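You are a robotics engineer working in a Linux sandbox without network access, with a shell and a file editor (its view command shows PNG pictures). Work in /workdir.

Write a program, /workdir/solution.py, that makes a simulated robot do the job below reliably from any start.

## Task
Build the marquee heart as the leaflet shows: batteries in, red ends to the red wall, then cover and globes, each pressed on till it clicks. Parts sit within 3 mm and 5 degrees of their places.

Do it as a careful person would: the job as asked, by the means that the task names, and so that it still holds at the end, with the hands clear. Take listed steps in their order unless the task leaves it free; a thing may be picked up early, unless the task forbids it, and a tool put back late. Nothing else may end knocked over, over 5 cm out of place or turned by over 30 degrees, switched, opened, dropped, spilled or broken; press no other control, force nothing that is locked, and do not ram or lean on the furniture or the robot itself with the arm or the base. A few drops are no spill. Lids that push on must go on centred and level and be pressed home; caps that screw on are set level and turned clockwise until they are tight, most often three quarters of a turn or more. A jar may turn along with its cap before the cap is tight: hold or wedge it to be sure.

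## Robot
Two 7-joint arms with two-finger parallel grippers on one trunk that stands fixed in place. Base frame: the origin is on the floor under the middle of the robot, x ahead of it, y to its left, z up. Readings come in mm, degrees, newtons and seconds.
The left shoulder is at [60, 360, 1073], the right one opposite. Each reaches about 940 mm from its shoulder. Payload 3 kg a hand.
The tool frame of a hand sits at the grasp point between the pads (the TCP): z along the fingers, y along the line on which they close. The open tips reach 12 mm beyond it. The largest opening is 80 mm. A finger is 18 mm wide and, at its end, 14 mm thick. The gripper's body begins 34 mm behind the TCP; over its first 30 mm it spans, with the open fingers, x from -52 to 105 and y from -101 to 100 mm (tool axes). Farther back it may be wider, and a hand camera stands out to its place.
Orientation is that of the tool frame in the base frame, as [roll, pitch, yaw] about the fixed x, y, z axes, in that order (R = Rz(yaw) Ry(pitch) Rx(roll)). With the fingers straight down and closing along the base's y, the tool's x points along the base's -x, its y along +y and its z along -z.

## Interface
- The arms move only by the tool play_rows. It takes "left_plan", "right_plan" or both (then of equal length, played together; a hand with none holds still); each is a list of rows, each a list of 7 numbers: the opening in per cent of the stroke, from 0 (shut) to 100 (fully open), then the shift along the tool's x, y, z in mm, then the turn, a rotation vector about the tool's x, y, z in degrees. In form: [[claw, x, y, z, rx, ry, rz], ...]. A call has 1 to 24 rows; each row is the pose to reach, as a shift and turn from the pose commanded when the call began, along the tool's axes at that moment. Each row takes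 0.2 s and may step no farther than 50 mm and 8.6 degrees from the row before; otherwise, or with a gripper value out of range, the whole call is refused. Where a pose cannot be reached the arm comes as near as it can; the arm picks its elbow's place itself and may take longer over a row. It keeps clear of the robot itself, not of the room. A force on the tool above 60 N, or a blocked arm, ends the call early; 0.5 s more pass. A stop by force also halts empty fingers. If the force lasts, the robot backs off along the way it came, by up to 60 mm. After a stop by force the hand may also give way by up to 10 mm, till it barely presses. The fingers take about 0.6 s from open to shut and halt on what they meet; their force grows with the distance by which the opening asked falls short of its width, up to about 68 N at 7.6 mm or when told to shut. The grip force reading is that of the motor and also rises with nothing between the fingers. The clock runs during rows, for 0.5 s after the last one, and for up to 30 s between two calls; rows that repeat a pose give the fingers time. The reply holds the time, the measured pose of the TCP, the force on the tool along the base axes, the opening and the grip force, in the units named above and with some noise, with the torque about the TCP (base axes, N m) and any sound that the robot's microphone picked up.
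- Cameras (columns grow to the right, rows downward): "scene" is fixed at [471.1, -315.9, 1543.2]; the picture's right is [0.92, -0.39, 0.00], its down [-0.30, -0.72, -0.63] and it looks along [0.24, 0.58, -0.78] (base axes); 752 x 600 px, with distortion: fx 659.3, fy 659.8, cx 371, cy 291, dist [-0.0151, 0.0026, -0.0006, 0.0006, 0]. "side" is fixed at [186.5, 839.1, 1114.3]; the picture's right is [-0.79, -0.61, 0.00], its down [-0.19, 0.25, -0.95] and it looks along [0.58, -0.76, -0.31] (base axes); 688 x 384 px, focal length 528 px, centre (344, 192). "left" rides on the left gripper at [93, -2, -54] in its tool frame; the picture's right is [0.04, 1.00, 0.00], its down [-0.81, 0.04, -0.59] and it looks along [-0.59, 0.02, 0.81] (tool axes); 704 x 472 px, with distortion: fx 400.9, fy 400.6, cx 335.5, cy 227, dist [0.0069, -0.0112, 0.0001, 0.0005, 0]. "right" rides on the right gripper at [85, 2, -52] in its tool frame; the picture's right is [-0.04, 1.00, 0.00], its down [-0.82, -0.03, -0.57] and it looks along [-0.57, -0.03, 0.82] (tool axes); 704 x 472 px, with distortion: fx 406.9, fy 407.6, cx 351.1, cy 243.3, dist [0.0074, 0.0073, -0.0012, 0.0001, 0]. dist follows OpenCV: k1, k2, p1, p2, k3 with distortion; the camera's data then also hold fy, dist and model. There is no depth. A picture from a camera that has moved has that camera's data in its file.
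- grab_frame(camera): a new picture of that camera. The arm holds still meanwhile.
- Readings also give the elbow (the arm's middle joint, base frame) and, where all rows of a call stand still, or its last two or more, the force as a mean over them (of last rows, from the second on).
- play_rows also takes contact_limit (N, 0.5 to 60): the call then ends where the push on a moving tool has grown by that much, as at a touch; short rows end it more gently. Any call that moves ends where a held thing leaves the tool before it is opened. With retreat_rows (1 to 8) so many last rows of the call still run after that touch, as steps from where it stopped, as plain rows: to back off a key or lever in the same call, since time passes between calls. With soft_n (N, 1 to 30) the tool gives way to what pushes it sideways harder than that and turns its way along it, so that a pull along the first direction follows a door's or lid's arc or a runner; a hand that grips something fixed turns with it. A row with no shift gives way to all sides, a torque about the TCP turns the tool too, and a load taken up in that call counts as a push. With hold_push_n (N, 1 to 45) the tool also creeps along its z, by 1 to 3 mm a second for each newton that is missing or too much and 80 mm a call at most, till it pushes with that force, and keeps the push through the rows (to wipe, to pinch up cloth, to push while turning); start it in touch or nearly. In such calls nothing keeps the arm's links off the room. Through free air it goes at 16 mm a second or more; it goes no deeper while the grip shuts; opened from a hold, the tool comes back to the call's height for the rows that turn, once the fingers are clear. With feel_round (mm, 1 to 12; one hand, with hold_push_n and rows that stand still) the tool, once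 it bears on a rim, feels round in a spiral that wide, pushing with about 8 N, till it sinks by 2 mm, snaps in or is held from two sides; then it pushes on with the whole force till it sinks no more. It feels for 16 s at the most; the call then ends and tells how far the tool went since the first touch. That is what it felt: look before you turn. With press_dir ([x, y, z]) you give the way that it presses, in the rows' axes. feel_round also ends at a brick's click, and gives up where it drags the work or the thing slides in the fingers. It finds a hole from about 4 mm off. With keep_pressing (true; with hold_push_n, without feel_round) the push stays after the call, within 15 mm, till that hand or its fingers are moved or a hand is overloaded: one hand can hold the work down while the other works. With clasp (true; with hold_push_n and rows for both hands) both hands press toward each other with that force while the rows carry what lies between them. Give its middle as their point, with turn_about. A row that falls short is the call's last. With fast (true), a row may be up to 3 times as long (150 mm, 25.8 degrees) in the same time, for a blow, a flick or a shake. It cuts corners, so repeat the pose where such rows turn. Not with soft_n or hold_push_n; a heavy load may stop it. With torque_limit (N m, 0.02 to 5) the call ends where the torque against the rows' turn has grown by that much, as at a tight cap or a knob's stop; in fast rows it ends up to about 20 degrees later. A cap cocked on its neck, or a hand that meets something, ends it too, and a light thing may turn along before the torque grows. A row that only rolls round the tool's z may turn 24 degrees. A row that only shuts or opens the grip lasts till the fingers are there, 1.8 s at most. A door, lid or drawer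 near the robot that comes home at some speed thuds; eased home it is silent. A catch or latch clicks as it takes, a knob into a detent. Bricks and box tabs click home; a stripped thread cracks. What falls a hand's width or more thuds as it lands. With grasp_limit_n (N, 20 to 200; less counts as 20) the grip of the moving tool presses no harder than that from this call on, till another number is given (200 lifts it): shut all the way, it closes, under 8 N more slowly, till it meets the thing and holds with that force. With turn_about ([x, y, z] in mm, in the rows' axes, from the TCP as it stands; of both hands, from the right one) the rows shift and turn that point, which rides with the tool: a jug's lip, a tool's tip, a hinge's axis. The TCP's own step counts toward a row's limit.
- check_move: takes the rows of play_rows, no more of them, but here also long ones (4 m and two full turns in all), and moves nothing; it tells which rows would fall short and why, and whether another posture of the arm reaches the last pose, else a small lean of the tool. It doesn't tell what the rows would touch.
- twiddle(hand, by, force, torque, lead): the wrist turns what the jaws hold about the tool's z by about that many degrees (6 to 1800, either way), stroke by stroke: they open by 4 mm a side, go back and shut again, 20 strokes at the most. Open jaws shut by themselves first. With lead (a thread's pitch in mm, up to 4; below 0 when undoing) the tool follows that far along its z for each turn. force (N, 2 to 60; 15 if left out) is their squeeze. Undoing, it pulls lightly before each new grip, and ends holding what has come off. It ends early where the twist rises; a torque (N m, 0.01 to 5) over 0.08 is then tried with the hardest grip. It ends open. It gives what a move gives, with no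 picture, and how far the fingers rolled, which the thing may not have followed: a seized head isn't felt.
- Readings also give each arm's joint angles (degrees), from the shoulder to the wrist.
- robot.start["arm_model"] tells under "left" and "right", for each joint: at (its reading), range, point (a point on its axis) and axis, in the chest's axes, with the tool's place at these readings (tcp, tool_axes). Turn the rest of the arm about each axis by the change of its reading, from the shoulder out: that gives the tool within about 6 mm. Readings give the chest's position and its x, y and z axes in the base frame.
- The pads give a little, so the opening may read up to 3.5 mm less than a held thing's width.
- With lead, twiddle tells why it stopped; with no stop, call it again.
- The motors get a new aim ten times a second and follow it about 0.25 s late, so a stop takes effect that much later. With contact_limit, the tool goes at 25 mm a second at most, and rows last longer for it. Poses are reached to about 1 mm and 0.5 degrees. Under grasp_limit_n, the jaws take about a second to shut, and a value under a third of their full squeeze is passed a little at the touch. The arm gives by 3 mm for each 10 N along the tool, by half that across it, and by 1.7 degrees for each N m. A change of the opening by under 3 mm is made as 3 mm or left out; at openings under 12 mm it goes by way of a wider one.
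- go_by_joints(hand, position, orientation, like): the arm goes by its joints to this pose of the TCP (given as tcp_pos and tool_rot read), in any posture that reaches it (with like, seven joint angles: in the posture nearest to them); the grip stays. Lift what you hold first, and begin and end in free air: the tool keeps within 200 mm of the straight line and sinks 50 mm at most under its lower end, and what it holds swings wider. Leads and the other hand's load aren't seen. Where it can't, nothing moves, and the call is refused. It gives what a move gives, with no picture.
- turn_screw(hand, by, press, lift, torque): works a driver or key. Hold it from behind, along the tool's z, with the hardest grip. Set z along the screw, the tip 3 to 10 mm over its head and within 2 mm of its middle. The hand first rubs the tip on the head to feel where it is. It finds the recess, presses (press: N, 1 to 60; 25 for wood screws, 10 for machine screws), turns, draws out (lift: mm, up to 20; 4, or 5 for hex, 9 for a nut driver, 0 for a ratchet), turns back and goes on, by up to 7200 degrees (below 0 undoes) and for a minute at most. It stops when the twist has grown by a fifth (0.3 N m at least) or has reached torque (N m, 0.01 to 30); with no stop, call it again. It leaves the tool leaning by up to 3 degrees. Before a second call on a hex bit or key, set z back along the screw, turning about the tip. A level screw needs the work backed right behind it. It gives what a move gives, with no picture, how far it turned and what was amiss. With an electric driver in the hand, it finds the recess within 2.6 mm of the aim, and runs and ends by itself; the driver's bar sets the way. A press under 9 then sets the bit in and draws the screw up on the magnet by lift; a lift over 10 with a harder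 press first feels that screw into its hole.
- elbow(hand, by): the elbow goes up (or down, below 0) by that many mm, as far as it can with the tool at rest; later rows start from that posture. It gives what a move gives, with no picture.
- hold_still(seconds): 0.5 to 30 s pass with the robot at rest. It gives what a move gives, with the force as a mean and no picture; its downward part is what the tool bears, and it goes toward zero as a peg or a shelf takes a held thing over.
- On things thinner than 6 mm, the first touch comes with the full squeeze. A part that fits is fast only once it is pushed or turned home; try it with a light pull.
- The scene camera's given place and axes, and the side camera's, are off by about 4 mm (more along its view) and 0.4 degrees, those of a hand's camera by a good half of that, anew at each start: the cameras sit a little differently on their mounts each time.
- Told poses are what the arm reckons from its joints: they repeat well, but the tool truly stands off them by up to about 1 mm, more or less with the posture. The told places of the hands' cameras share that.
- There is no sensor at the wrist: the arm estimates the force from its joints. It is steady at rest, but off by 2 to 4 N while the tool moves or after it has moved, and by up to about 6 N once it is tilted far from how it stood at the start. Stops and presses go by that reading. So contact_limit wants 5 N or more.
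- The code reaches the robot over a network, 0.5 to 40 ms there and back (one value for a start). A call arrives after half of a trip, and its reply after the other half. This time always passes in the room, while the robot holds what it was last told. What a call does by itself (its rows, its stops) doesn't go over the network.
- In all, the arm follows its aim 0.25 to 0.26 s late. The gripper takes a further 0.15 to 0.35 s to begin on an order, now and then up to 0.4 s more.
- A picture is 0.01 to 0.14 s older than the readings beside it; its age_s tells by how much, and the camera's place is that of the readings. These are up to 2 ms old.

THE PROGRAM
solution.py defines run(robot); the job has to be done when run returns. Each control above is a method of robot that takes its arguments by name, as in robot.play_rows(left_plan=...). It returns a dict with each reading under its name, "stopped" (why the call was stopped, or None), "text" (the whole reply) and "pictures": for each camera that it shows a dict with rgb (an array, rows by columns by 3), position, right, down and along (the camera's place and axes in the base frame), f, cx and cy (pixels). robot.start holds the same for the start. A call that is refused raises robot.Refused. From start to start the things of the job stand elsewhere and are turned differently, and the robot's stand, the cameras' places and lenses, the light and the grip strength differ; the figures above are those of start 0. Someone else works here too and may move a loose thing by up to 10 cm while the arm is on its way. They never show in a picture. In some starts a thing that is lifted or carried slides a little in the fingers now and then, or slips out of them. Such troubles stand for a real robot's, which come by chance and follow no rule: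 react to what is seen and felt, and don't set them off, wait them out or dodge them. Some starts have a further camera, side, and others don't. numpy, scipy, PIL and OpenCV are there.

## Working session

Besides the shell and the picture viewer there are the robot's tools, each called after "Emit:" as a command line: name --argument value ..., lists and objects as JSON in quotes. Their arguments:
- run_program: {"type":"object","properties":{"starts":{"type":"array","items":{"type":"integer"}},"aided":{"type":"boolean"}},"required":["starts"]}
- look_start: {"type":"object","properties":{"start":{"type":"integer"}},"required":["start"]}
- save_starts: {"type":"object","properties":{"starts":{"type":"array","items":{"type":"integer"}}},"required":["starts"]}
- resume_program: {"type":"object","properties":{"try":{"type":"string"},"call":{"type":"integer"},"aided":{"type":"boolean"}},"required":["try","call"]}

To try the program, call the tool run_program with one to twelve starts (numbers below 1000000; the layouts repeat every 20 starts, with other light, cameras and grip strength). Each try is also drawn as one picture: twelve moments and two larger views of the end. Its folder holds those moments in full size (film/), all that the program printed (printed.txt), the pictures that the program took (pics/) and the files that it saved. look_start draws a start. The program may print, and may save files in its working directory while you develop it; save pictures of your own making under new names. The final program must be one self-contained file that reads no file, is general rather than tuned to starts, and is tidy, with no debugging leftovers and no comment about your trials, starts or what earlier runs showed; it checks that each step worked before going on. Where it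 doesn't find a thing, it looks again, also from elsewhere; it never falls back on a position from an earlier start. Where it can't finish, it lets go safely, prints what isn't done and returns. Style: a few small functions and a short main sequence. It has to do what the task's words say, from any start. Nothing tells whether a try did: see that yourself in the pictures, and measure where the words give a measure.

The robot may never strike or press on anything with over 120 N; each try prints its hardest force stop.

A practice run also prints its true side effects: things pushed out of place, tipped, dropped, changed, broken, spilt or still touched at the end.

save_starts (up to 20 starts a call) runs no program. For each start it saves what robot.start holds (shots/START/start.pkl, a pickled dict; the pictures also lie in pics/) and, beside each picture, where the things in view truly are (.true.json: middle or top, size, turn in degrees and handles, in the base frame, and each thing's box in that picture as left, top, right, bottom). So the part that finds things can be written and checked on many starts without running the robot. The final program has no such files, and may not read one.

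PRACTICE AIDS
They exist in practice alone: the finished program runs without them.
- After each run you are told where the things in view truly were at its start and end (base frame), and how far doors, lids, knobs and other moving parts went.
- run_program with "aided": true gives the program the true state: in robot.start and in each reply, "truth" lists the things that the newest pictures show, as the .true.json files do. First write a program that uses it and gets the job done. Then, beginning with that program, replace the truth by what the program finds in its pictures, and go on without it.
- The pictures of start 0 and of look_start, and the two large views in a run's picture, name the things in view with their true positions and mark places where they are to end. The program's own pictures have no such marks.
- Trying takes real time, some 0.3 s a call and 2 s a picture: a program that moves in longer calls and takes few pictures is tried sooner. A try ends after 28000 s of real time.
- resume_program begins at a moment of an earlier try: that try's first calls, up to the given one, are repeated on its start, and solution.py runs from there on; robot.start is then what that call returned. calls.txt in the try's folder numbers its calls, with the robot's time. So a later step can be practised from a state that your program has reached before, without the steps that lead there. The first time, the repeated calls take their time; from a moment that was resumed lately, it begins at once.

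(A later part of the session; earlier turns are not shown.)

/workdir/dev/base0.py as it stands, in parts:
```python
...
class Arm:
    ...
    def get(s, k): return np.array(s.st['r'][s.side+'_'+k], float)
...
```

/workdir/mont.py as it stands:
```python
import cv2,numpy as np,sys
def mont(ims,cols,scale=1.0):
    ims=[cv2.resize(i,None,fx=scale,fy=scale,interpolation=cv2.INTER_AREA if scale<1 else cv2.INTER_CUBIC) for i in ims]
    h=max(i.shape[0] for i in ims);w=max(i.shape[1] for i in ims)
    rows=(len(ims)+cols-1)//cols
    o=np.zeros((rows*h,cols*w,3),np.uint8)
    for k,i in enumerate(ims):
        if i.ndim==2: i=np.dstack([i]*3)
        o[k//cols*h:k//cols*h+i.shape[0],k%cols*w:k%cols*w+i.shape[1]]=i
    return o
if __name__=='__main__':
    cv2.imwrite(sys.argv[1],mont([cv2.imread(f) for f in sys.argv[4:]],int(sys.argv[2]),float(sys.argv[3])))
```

View /workdir/tmp/a.png

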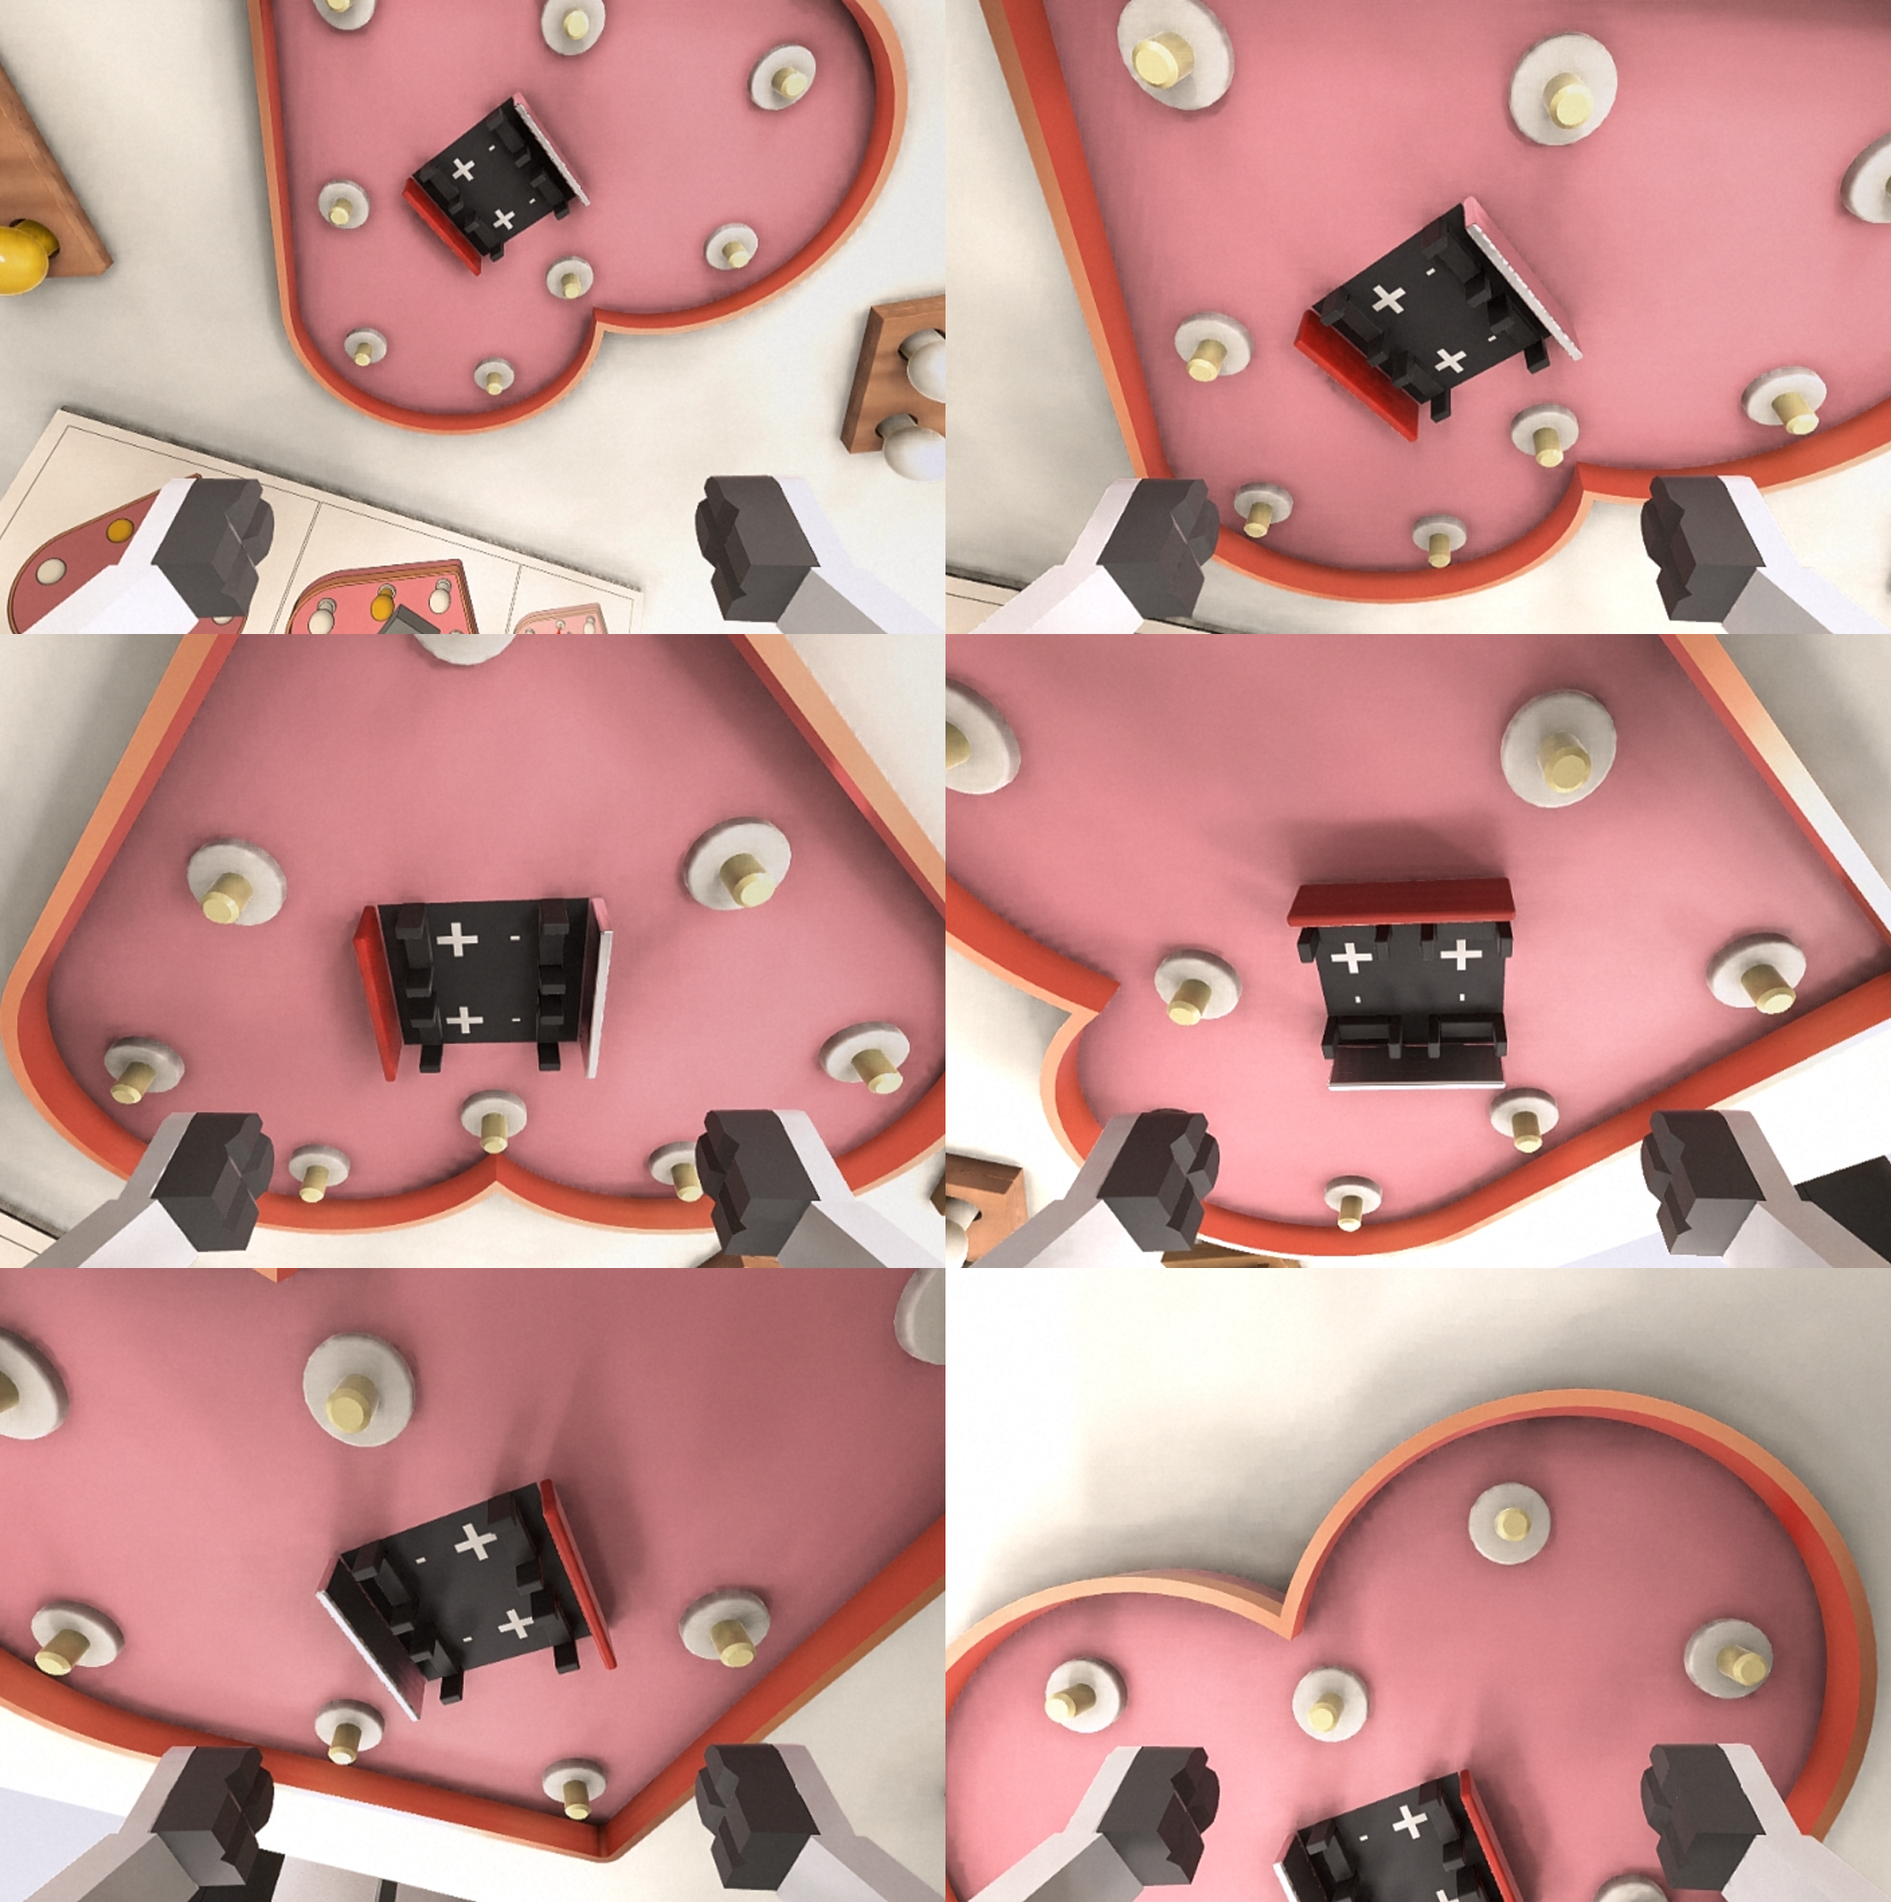

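View /workdir/tmp/b.png

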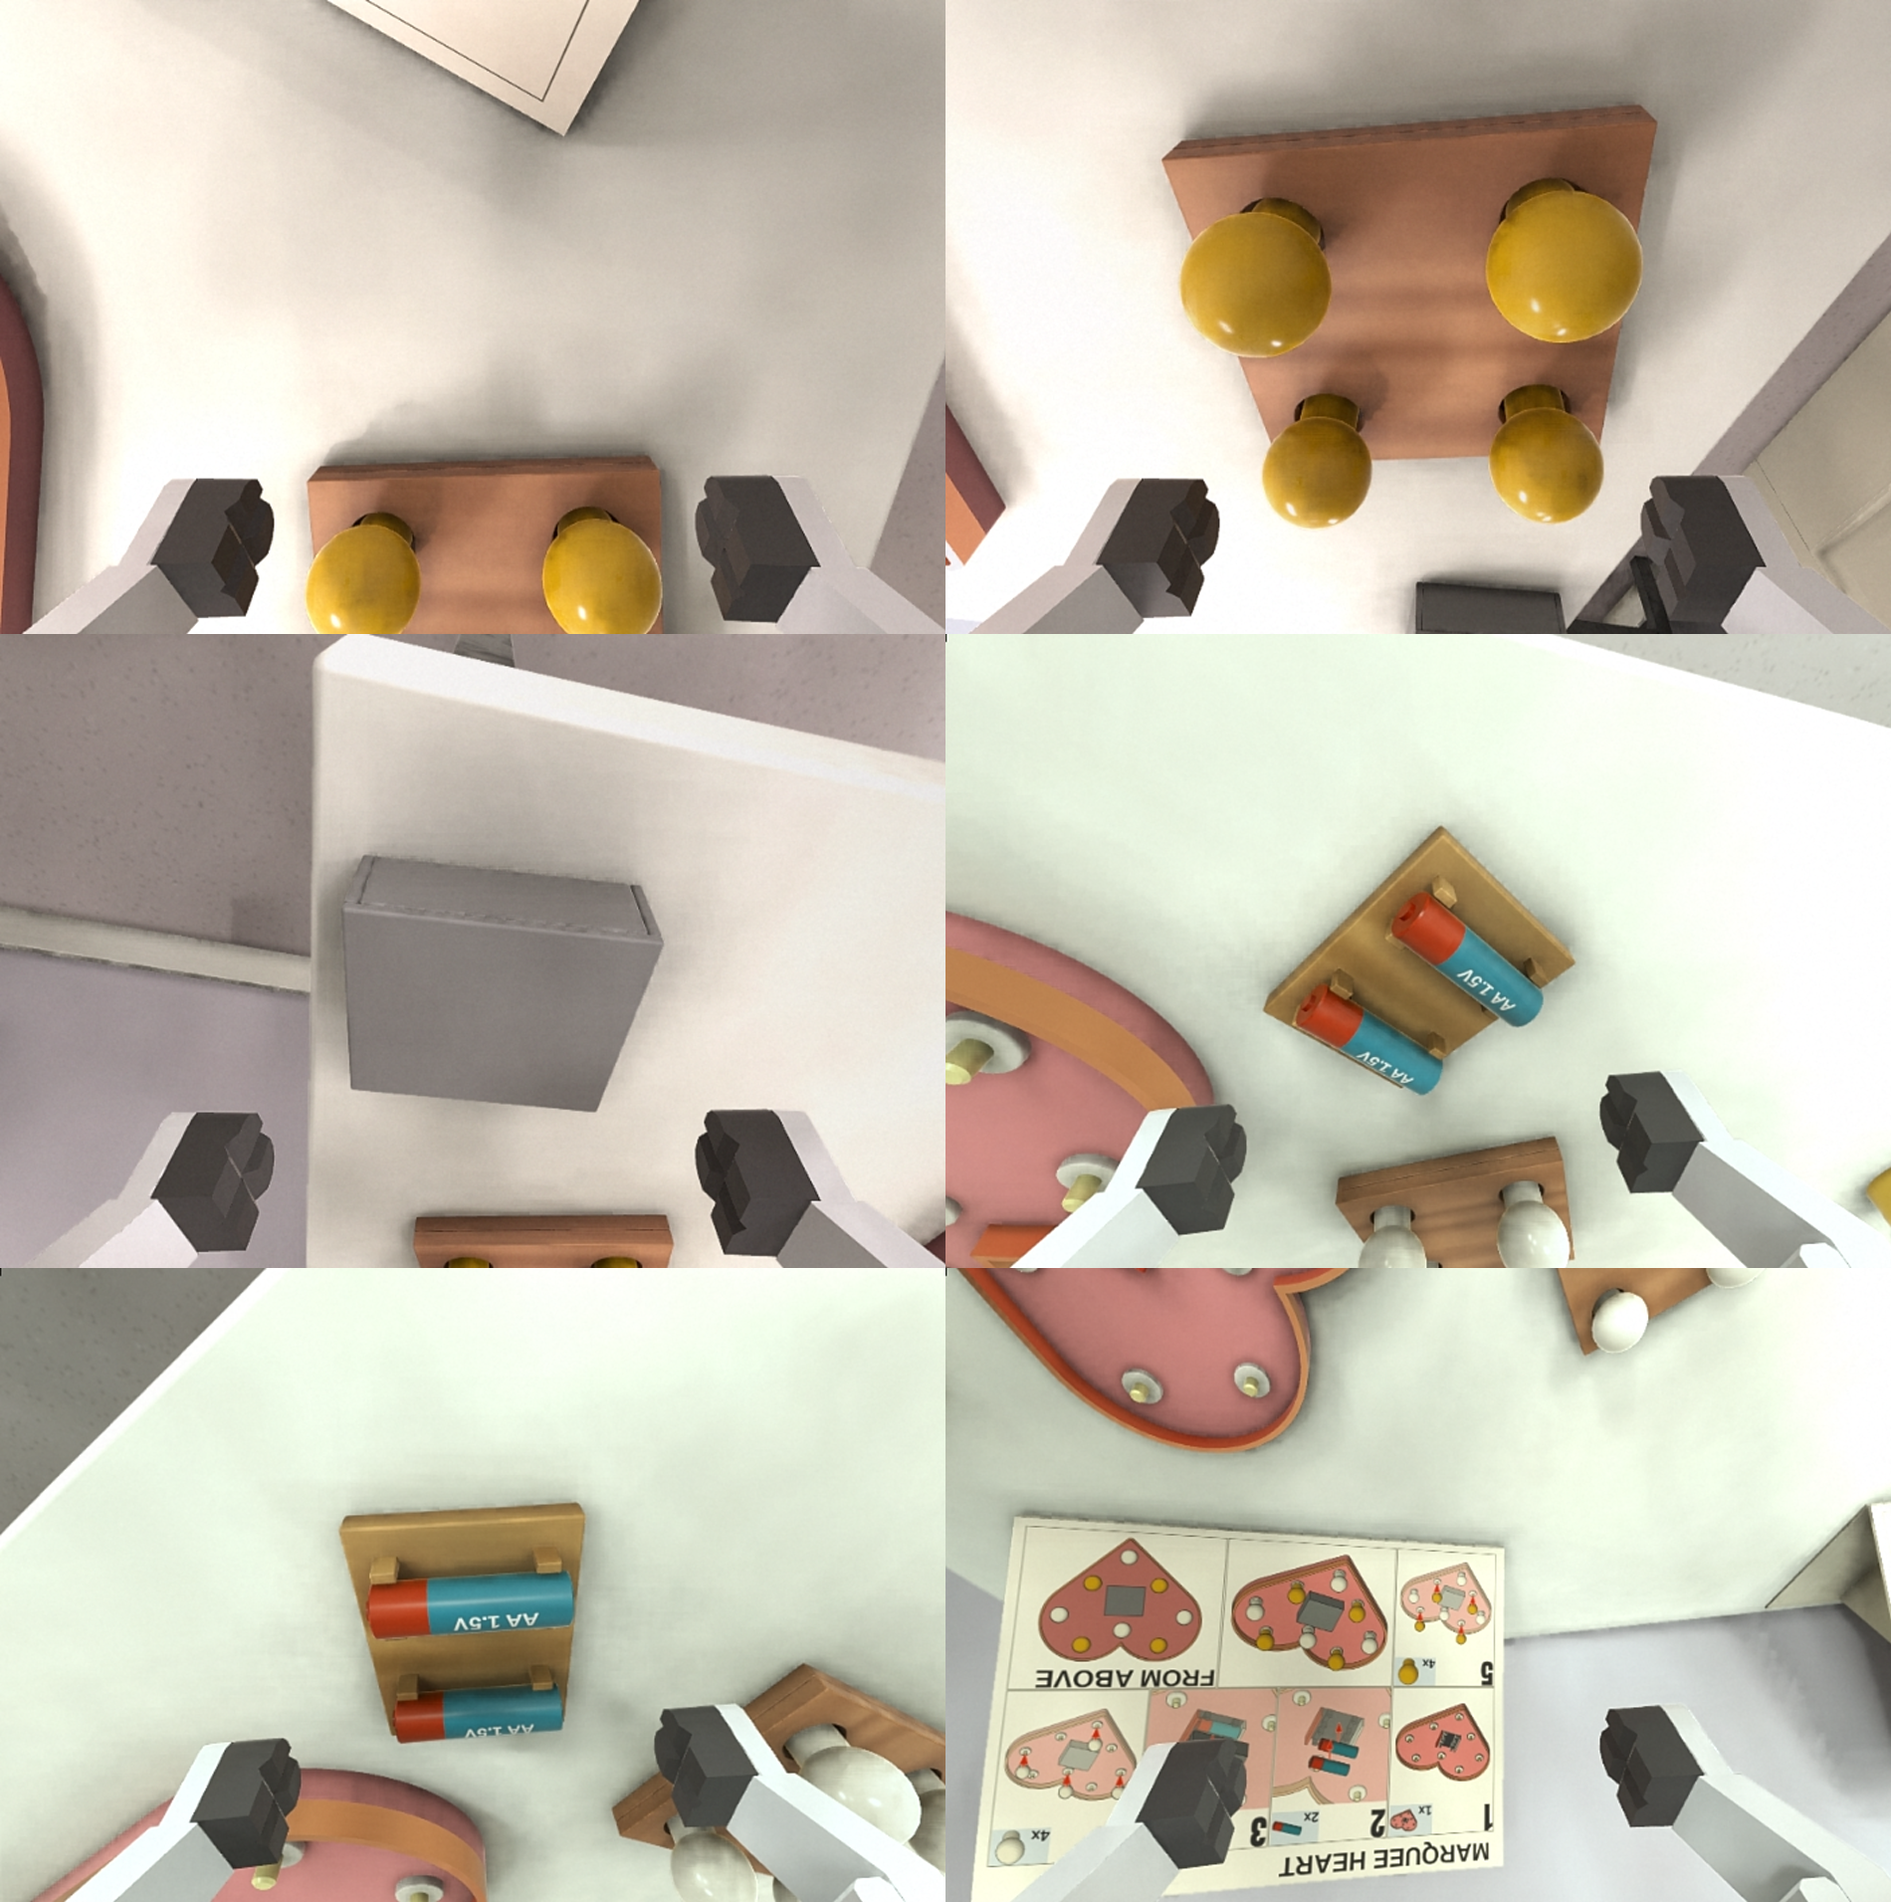

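```bash
cd /workdir; cat > dev/cam.py <<'E'
import numpy as np, cv2, json
from scipy.spatial.transform import Rotation as Ro
def loadpic(path):
    d=json.load(open(path.replace('.png','.json')))
    for k in ('position','right','down','along','dist'):
        if k in d: d[k]=np.array(d[k],float)
    d['rgb']=cv2.imread(path)[:,:,::-1].copy()
    return d
class V:
    def __init__(s,p,fix=np.zeros(6)):
        s.p=p; s.rgb=p['rgb']
        R=Ro.from_matrix(np.array([p['right'],p['down'],p['along']]).T).as_matrix()
        s.R0=R; s.c0=np.array(p['position'],float)
        s.K=np.array([[p['f'],0,p['cx']],[0,p.get('fy',p['f']),p['cy']],[0,0,1]]); s.d=np.array(p.get('dist',np.zeros(5)),float)
        s.set(fix)
    def set(s,fix):
        s.R=s.R0@Ro.from_rotvec(fix[3:],degrees=True).as_matrix(); s.c=s.c0+s.R0@fix[:3]; return s
    def proj(s,P):
        P=(np.atleast_2d(P)-s.c)@s.R
        return cv2.projectPoints(P,np.zeros(3),np.zeros(3),s.K,s.d)[0][:,0]
    def ray(s,uv):
        n=cv2.undistortPoints(np.array(uv,float).reshape(-1,1,2),s.K,s.d)[:,0]
        return np.c_[n,np.ones(len(n))]@s.R.T
    def at(s,uv,z):
        r=s.ray(uv); return s.c+r*((z-s.c[2])/r[:,2:3])
E
python3 - <<'E'
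import sys; sys.path.insert(0,'dev')
from cam import *
from mont import mont
P='runs/003_start4/pics/'
ims=[]
for n,box in [('010_right',(250,180,470,340)),('013_right',(240,170,460,350)),('008_right',(240,290,520,472)),('042_left',(240,100,520,340)),('026_right',(100,280,330,472)),('010_right',(120,130,240,230))]:
    im=cv2.imread(P+n+'.png'); x0,y0,x1,y1=box
    k=int(min(900/(x1-x0),680/(y1-y0)))
    c=cv2.resize(im[y0:y1,x0:x1],None,fx=k,fy=k,interpolation=cv2.INTER_CUBIC)
    c=(255*(c/255.)**0.6).astype(np.uint8)
    for x in range((x0//20+1)*20,x1,20): cv2.putText(c,str(x),(int((x-x0+.5)*k),12),0,0.35,(255,0,0)); cv2.line(c,(int((x-x0+.5)*k),0),(int((x-x0+.5)*k),20),(255,0,0))
    for y in range((y0//20+1)*20,y1,20): cv2.putText(c,str(y),(0,int((y-y0+.5)*k)),0,0.35,(255,0,0)); cv2.line(c,(0,int((y-y0+.5)*k)),(20,int((y-y0+.5)*k)),(255,0,0))
    ims.append(c); print(n,k,c.shape)
cv2.imwrite('tmp/a.png',mont(ims,2))
E
```

```text
010_right 4 (640, 880, 3)
013_right 3 (540, 660, 3)
008_right 3 (546, 840, 3)
042_left 2 (480, 560, 3)
026_right 3 (576, 690, 3)
010_right 6 (600, 720, 3)
```

View /workdir/tmp/a.png

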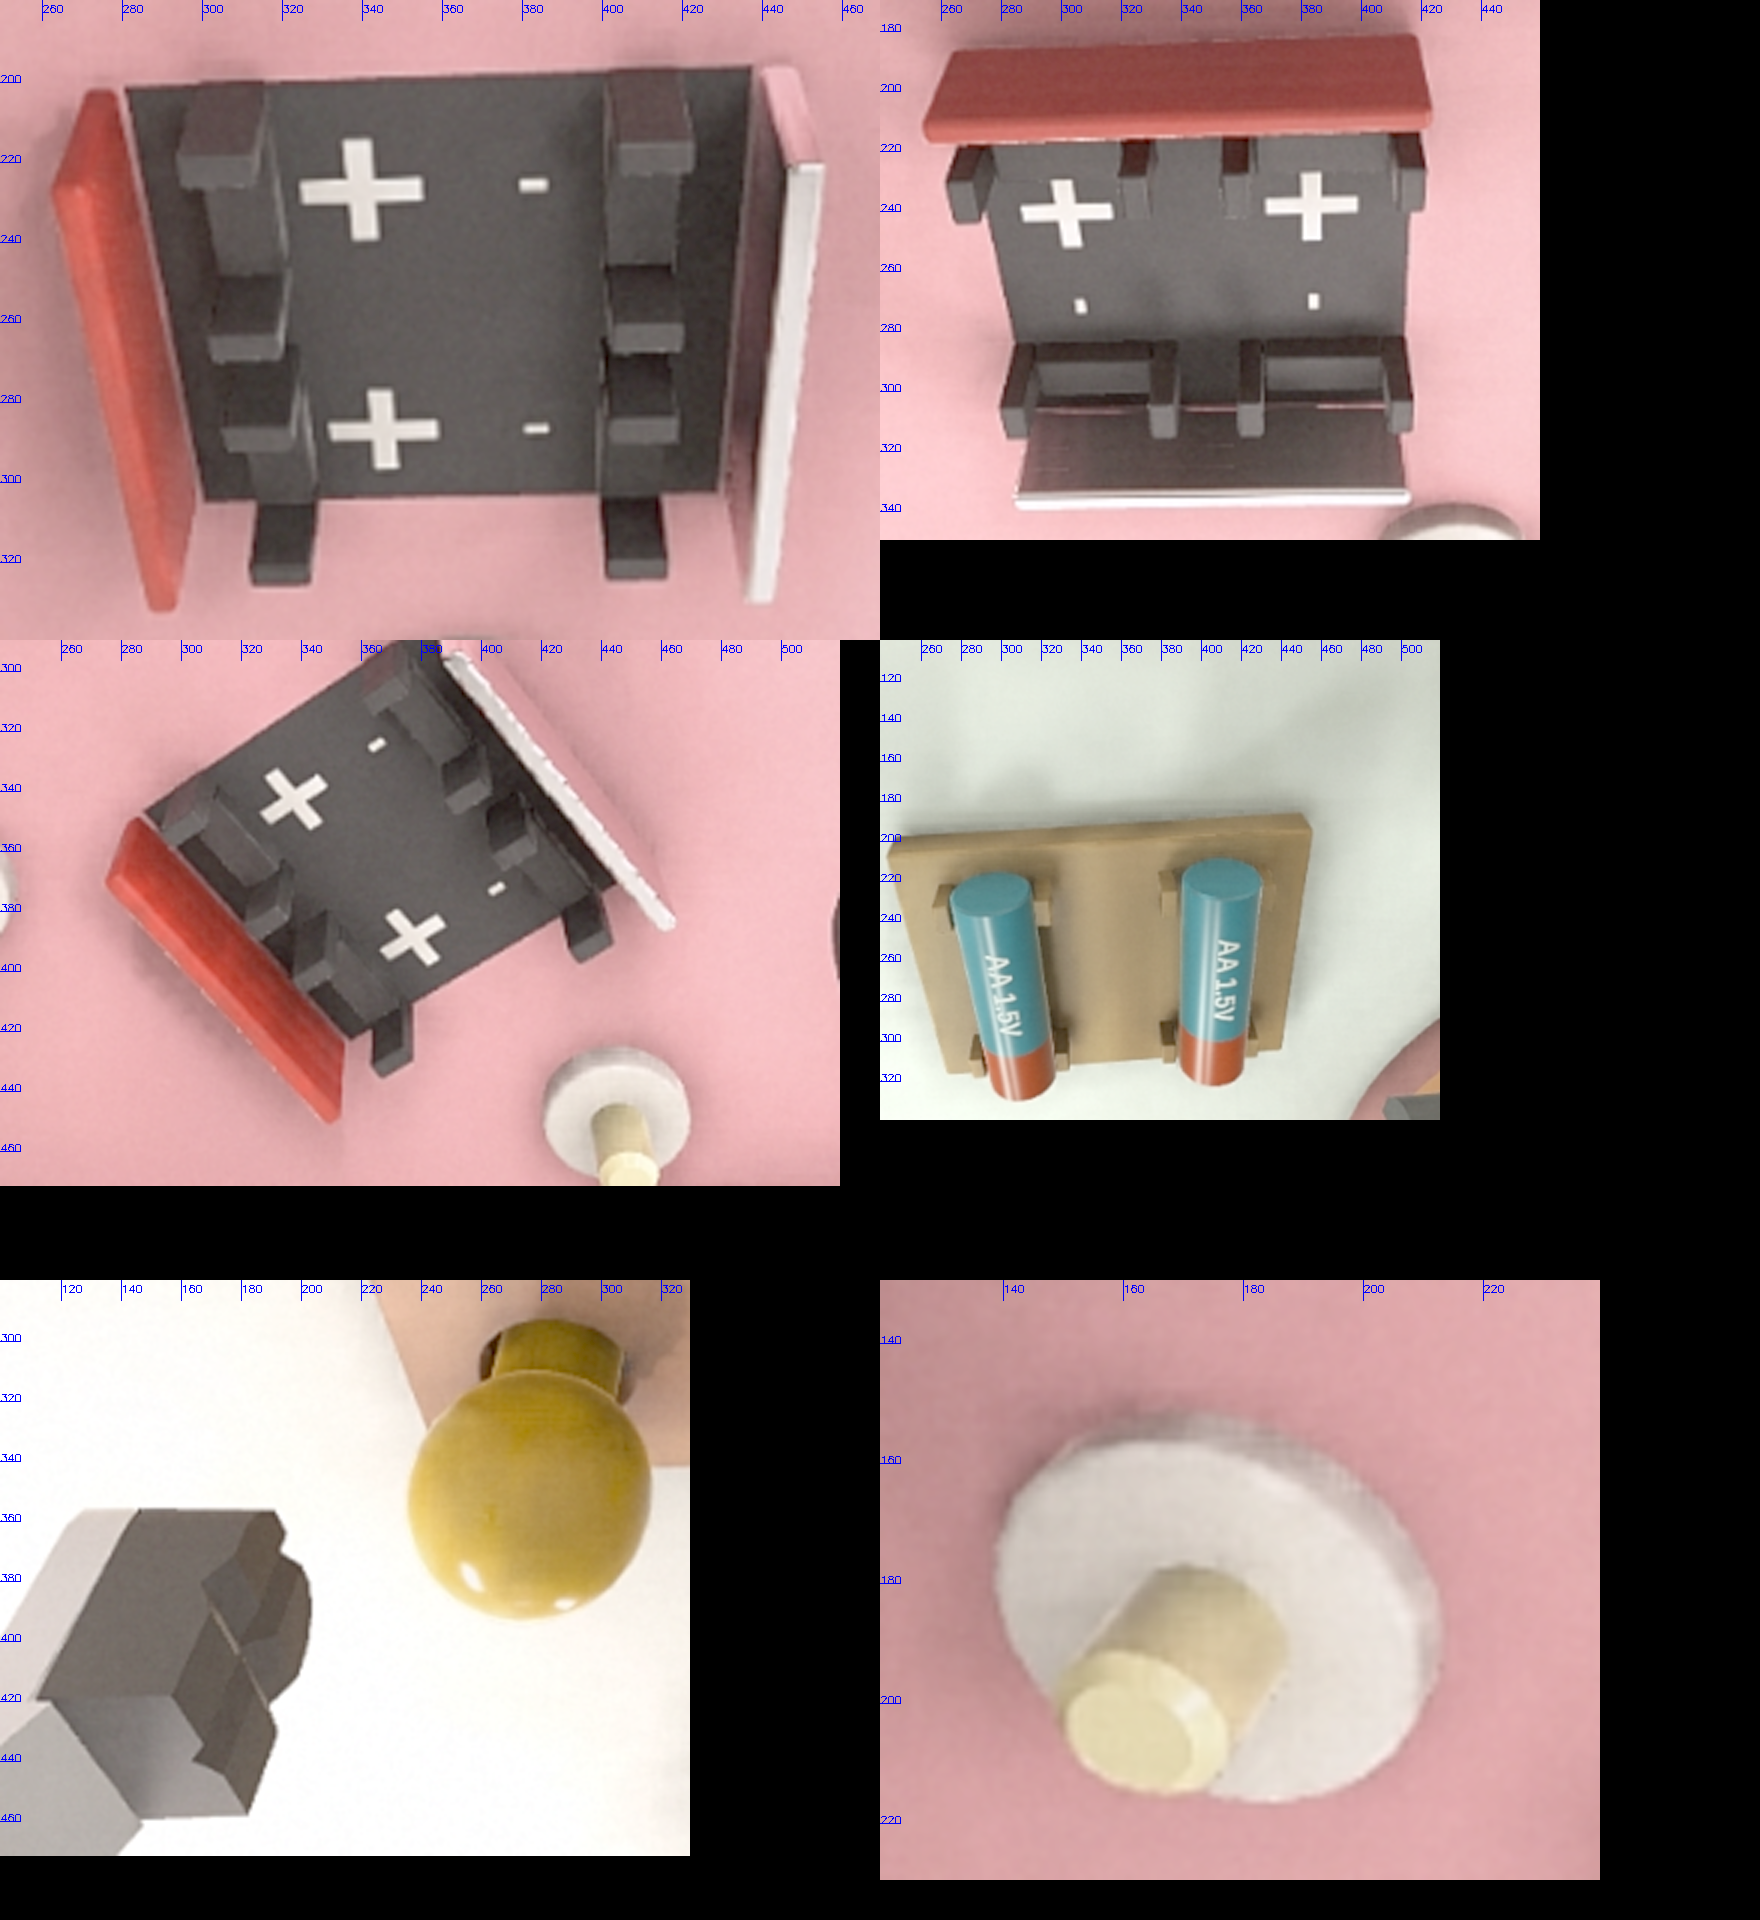

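```bash
cd /workdir; cat > dev/fit0.py <<'E'
import sys; sys.path.insert(0,'dev')
from cam import *
from scipy.optimize import least_squares
from scipy import ndimage as ndi
def lathe(prof,n=48):
    a=np.linspace(0,2*np.pi,n,endpoint=False)
    return np.vstack([np.c_[r*np.cos(a),r*np.sin(a),np.full(n,z)] for r,z in prof])
def box(x,y,z): return np.array([[a,b,c] for a in x for b in y for c in z],float)
def ball(r,n=1500):
    i=np.arange(n)+.5; z=1-2*i/n; a=i*np.pi*(3-5**.5)
    return r*np.c_[np.sqrt(1-z*z)*np.cos(a),np.sqrt(1-z*z)*np.sin(a),z]
def outline(v,P,gap=3):
    uv=v.proj(P); idx=cv2.convexHull(uv.astype(np.float32),returnPoints=False)[:,0]
    nx=np.roll(idx,-1); e=uv[nx]-uv[idx]; L=np.linalg.norm(e,axis=1)+1e-9; cum=np.r_[0,np.cumsum(L)]
    s=np.arange(0.5,cum[-1],max(gap,cum[-1]/300)); k=np.searchsorted(cum,s)-1; t=((s-cum[k])/L[k])[:,None]
    n=np.c_[e[k,1],-e[k,0]]/L[k][:,None]
    p=uv[idx[k]]*(1-t)+uv[nx[k]]*t
    n*=np.sign(np.sum(n*(p-uv[idx].mean(0)),1))[:,None]
    return idx[k],nx[k],t,p,n,uv[idx].astype(np.float32)
def inside(h,p,m=2): return np.array([cv2.pointPolygonTest(h,(float(a),float(b)),True)>-m for a,b in p])
def snap(img,p,n,reach,signed=True):
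    s=np.arange(-reach-1,reach+1.01,.5); q=(p[:,None]+s[None,:,None]*n[:,None]).astype(np.float32)
    pr=cv2.remap(img,q[...,0],q[...,1],cv2.INTER_CUBIC,borderMode=cv2.BORDER_REPLICATE)
    g=ndi.gaussian_filter1d(pr,1.6,axis=1,order=1,mode='nearest')*2
    if g.ndim==3: g=np.linalg.norm(g,axis=2)
    k=g[:,2:-2].argmax(1)+2; r=np.arange(len(k)); a,b,c=g[r,k-1],g[r,k],g[r,k+1]
    ok=(b>=a)&(b>=c)
    off=s[k]+.25*(a-c)/np.minimum(a-2*b+c,-1e-9)
    return np.where(ok,off,0),np.where(ok,b,0)
def lab(rgb): return cv2.cvtColor(rgb.astype(np.float32)/255,cv2.COLOR_RGB2Lab)
E
cat > dev/m1.py <<'E'
import sys; sys.path.insert(0,'dev'); sys.path.insert(0,'.')
from fit0 import *
from mont import mont
import pickle
np.set_printoptions(precision=2,suppress=True,linewidth=150)
P='runs/003_start4/pics/'
vs=[V(loadpic(P+n+'_right.png')) for n in '004 006 008 010 013 015 017 021'.split()]
xy=vs[0].at(np.array([[347,-5],[345,205],[367,348],[497,377],[573,278],[735,247],[787,77],[576,20]])/1.35,738)[:,:2]
x0=np.r_[xy.ravel(),736,10.7,3,np.zeros(6)]
for v in vs:
    L=lab(v.rgb); v.f=cv2.GaussianBlur(L[...,1],(0,0),.7)
def parts(x,i):
    c=np.r_[x[2*i:2*i+2],x[16]]
    return lathe([(x[17],0),(x[17],x[18])])+c, lathe([(4.2,3),(4.2,16)])+c
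x=x0.copy()
for it,reach in enumerate([14,10,6,3,3,3]):
    obs=[]
    for v in vs:
        v.set(x[19:25])
        for i in range(8):
            D,Pg=parts(x,i); u=v.proj(D.mean(0))[0]
            if not(10<u[0]<694 and 10<u[1]<462): continue
            a,b,t,p,n,h=outline(v,D); hp=outline(v,Pg)[5]
            off,w=snap(v.f,p,n,reach)
            fing=(p[:,1]>345)&((p[:,0]<215)|(p[:,0]>510))&(p[:,0]>100-(p[:,1]-345))&(p[:,0]<620+(p[:,1]-345))
            ok=~inside(hp,p)&(w>2)&~fing&(p.min(1)>4)&(p[:,0]<699)&(p[:,1]<467)
            if ok.sum()>5: obs.append((v,i,a[ok],b[ok],t[ok],(p+n*off[:,None])[ok],n[ok]))
    def res(x,split=False):
        r=[]
        for v,i,a,b,t,e,n in obs:
            v.set(x[19:25]); D=parts(x,i)[0]
            r.append(np.sum((v.proj(D[a]*(1-t)+D[b]*t)-e)*n,1))
        return r if split else np.concatenate(r)
    s=least_squares(res,x,loss='soft_l1',f_scale=.5); x=s.x
    print(it,len(s.fun),np.median(abs(s.fun)),x[16:])
for o,r in zip(obs,res(x,True)):
    print(vs.index(o[0]),o[1],len(r),np.linalg.lstsq(np.c_[o[6],np.ones(len(r))],r,rcond=None)[0],end='; ')
xy=x[:16].reshape(8,2); d=xy[4]-xy[0]; yaw=np.arctan2(d[1],d[0])-np.pi/2
R=np.array([[np.cos(yaw),-np.sin(yaw)],[np.sin(yaw),np.cos(yaw)]])
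print(np.degrees(yaw)); print((xy-[668,-207])@R)
pickle.dump((x,yaw),open('tmp/m1.pkl','wb'))
E
python3 dev/m1.py
```

```text
0 1842 0.7777536030719361 [739.     9.94   3.82   1.7   -0.93   2.28   0.09  -0.16   0.16]
1 1918 0.3434895350059985 [739.12  10.33   3.41   1.73  -1.1    2.38   0.08  -0.15   0.07]
2 1983 0.3481518398271935 [739.11  10.33   3.39   1.73  -1.11   2.4    0.08  -0.15   0.07]
3 1982 0.34545681861264743 [739.11  10.33   3.39   1.73  -1.11   2.4    0.08  -0.15   0.07]
4 1982 0.345310486358529 [739.11  10.33   3.39   1.73  -1.1    2.4    0.08  -0.15   0.07]
5 1982 0.3434914250027635 [739.11  10.33   3.39   1.73  -1.11   2.4    0.08  -0.15   0.07]
0 1 33 [-0.69 -0.42  0.08]; 0 2 26 [-0.62  0.08  0.11]; 0 3 24 [-0.27  0.2   0.06]; 0 4 30 [-0.09  0.07  0.07]; 0 5 33 [ 0.03 -0.13  0.1 ]; 0 6 43 [ 0.54 -0.29  0.13]; 0 7 33 [-0.33 -0.72  0.02]; 1 0 55 [-0.19 -0.4   0.14]; 1 1 47 [-0.05  0.46  0.13]; 1 2 30 [0.09 0.9  0.05]; 1 3 31 [0.52 1.01 0.03]; 1 4 39 [1.03 0.91 0.11]; 1 5 46 [1.36 0.47 0.05]; 1 7 87 [0.64 0.04 0.22]; 2 0 55 [ 0.04 -0.26 -0.04]; 2 1 27 [ 0.12  0.01 -0.08]; 2 4 40 [0.55 0.22 0.01]; 2 6 54 [ 0.71 -0.    0.07]; 2 7 61 [-0.13 -0.16  0.05]; 3 1 60 [-0.42 -0.38  0.19]; 3 2 43 [-0.8   0.27  0.1 ]; 3 3 32 [-0.29  0.28  0.02]; 3 4 38 [0.08 0.17 0.04]; 3 5 20 [-0.18 -0.45 -0.1 ]; 3 6 48 [-0.18  0.04 -0.09]; 3 7 65 [-0.22 -0.09  0.06]; 4 0 53 [-0.83 -0.64 -0.03]; 4 1 84 [-0.43 -0.1   0.06]; 4 4 50 [-0.43 -0.06 -0.1 ]; 4 6 32 [-0.35 -0.94 -0.03]; 4 7 39 [-0.48 -1.08 -0.03]; 5 0 36 [ 0.13 -0.49 -0.16]; 5 1 52 [-0.4   0.56 -0.22]; 5 4 78 [ 0.54  0.89 -0.13]; 5 6 50 [ 1.36 -0.34 -0.22]; 5 7 40 [ 1.38 -0.45  0.06]; 6 2 55 [-0.39  0.04 -0.12]; 6 3 64 [ 0.06  0.13 -0.26]; 6 4 52 [ 0.12 -0.59 -0.02]; 6 5 50 [ 0.6  -0.24 -0.07]; 7 1 28 [-0.52  0.4   0.04]; 7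 2 27 [-0.49  0.5  -0.06]; 7 3 36 [-0.33  0.43  0.05]; 7 4 29 [-0.31  0.14  0.12]; 7 5 21 [0.23 0.34 0.17]; 7 6 6 [ 6.53 -0.46 -5.57]; -54.399251452828615
[[  -1.03  -80.03]
 [  53.93  -28.  ]
 [ 101.43   31.81]
 [  61.62   85.89]
 [  -1.03   58.49]
 [ -63.59   85.8 ]
 [-103.45   32.04]
 [ -55.86  -27.87]]
```

```bash
cd /workdir; cat >> dev/m1.py <<'E'
print('-----')
# per-view refinement
for v in vs:
    O=[o for o in obs if o[0] is v]
    def r1(f):
        v.set(f); return np.concatenate([np.sum((v.proj(parts(x,i)[0][a]*(1-t)+parts(x,i)[0][b]*t)-e)*n,1) for _,i,a,b,t,e,n in O]+[(f-x[19:25])*[1,1,1,5,5,5]])
    s=least_squares(r1,x[19:25],loss='soft_l1',f_scale=.3); v.set(s.x); print(s.x,np.median(abs(s.fun)))
org=np.r_[np.array([668,-207])+R@[-1.0,0],x[16]]; R3=np.eye(3);R3[:2,:2]=R
def tri(*a):
    A=np.zeros((3,3));b=np.zeros(3)
    for v,uv in a:
        r=v.ray(uv)[0];r/=np.linalg.norm(r);M=np.eye(3)-np.outer(r,r);A+=M;b+=M@v.c
    return (np.linalg.solve(A,b)-org)@R3
A=lambda u,w:(vs[3],(250+u/4-.5,180+w/4-.5)); B=lambda u,w:(vs[4],(240+(u-880)/3-.5,170+w/3-.5))
print('plus',tri(A(361,189),B(1311,205)),tri(A(383,429),B(1067,213)))
print('minus',tri(A(533,185),B(1314,301)),tri(A(537,428),B(1081,306)))
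print('posts silver',tri(A(651,157),B(1401,416)),tri(A(645,336),B(1250,419)),tri(A(643,430),B(1163,420)),tri(A(637,570),B(1016,421)))
print('posts red',tri(A(223,171),B(1411,190)),tri(A(280,576),B(963,201)))
print('silver top',tri(A(808,164),B(1411,497)),tri(A(760,602),B(1015,500)))
print('red top',tri(A(72,185),B(1432,118)),tri(A(162,610),B(923,130)))
f=lambda a,z:((a[0].at([a[1]],x[16]+z)[0]-org)@R3)
print('plate',[f(A(*p),0) for p in [(124,88),(752,65),(717,491),(204,503)]])
print('wall feet',[f(A(*p),0) for p in [(86,92),(116,90),(763,67),(797,68)]])
for z in (9,10,11): print('post',[f(A(*p),z) for p in [(609,144),(693,171),(608,324),(682,349)]], [f(B(*p),z) for p in [(1238,402),(1262,402),(1388,400),(1413,400)]])
# peg fit
for v in vs:
    v.f=-cv2.GaussianBlur(lab(v.rgb)[...,2],(0,0),.5)
y=np.array([3.8,15,1.0])
def pg(y,i): return lathe([(y[0],3.4),(y[0],y[1]-y[2]),(y[0]-y[2],y[1])])+np.r_[x[2*i:2*i+2],x[16]]
for reach in (5,3,2):
    ob=[]
    for v,i,*_ in obs:
        a,b,t,p,n,h=outline(v,pg(y,i),2); off,w=snap(v.f,p,n,reach); ok=(w>2)&(p.min(1)>4)&(p[:,0]<699)&(p[:,1]<467)
        if ok.sum()>5: ob.append((v,i,a[ok],b[ok],t[ok],(p+n*off[:,None])[ok],n[ok]))
    s=least_squares(lambda y:np.concatenate([np.sum((v.proj(pg(y,i)[a]*(1-t)+pg(y,i)[b]*t)-e)*n,1) for v,i,a,b,t,e,n in ob]),y,loss='soft_l1',f_scale=.3);y=s.x;print('peg',y,np.median(abs(s.fun)))
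E
python3 dev/m1.py | sed -n '/-----/,$p'
```

```text
-----
[ 1.4  -1.07  1.73  0.08 -0.13  0.12] 0.14952569400915525
[ 1.76 -1.17  1.97 -0.01 -0.11  0.06] 0.14926616101746756
[ 1.29 -1.38  2.33 -0.01  0.01  0.07] 0.11898670106613154
[ 1.89 -1.23  2.28  0.03 -0.23  0.07] 0.166413501117065
[ 1.91 -0.62  2.51  0.32 -0.29 -0.  ] 0.13888669246475271
[ 1.6  -0.59  2.79  0.26 -0.06  0.14] 0.19450641500298518
[ 1.75 -1.15  2.73  0.06 -0.14  0.11] 0.15845111147071286
[ 1.28 -0.85  3.05  0.05 -0.07  0.11] 0.19143189996688678
plus [ 6.68 -9.41  0.19] [ 6.69 17.84  0.41]
minus [-7.43 -9.5   0.37] [-7.48 18.18  0.25]
posts silver [-15.85 -19.05  10.87] [-15.93  -1.78  10.85] [-15.99   8.38  10.85] [-15.9   25.65  10.79]
posts red [ 15.8  -18.97  10.52] [16.25 25.79 10.76]
silver top [-26.47 -20.2   13.87] [-26.5   26.98  13.58]
red top [ 26.25 -20.24  13.62] [26.76 26.96 13.54]
plate [array([ 24.8, -19.9,   0. ]), array([-24.47, -20.06,   0.  ]), array([-24.45,  27.17,   0.  ]), array([24.84, 27.43,  0.  ])]
wall feet [array([ 27.89, -19.65,   0.  ]), array([ 25.47, -19.74,   0.  ]), array([-25.33, -19.84,   0.  ]), array([-27.95, -19.64,   0.  ])]
post [array([-12.85, -19.18,   9.  ]), array([-19.13, -16.51,   9.  ]), array([-13.06,  -1.72,   9.  ]), array([-19.09,   1.15,   9.  ])] [array([-15.19,  -0.31,   9.  ]), array([-15.26,  -3.1 ,   9.  ]), array([-15.29, -17.63,   9.  ]), array([-15.36, -20.49,   9.  ])]
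post [array([-12.77, -19.86,  10.  ]), array([-18.98, -17.22,  10.  ]), array([-12.98,  -2.57,  10.  ]), array([-18.94,   0.27,  10.  ])] [array([-14.15,  -0.39,  10.  ]), array([-14.22,  -3.14,  10.  ]), array([-14.25, -17.52,  10.  ]), array([-14.32, -20.36,  10.  ])]
post [array([-12.69, -20.54,  11.  ]), array([-18.84, -17.92,  11.  ]), array([-12.9 ,  -3.42,  11.  ]), array([-18.8 ,  -0.61,  11.  ])] [array([-13.11,  -0.46,  11.  ]), array([-13.18,  -3.19,  11.  ]), array([-13.21, -17.42,  11.  ]), array([-13.27, -20.22,  11.  ])]
peg [ 3.78 13.1   0.7 ] 0.3800717776814629
peg [ 3.79 12.84  0.39] 0.3651791183172438
peg [ 3.8  12.82  0.35] 0.35823190498753577
```

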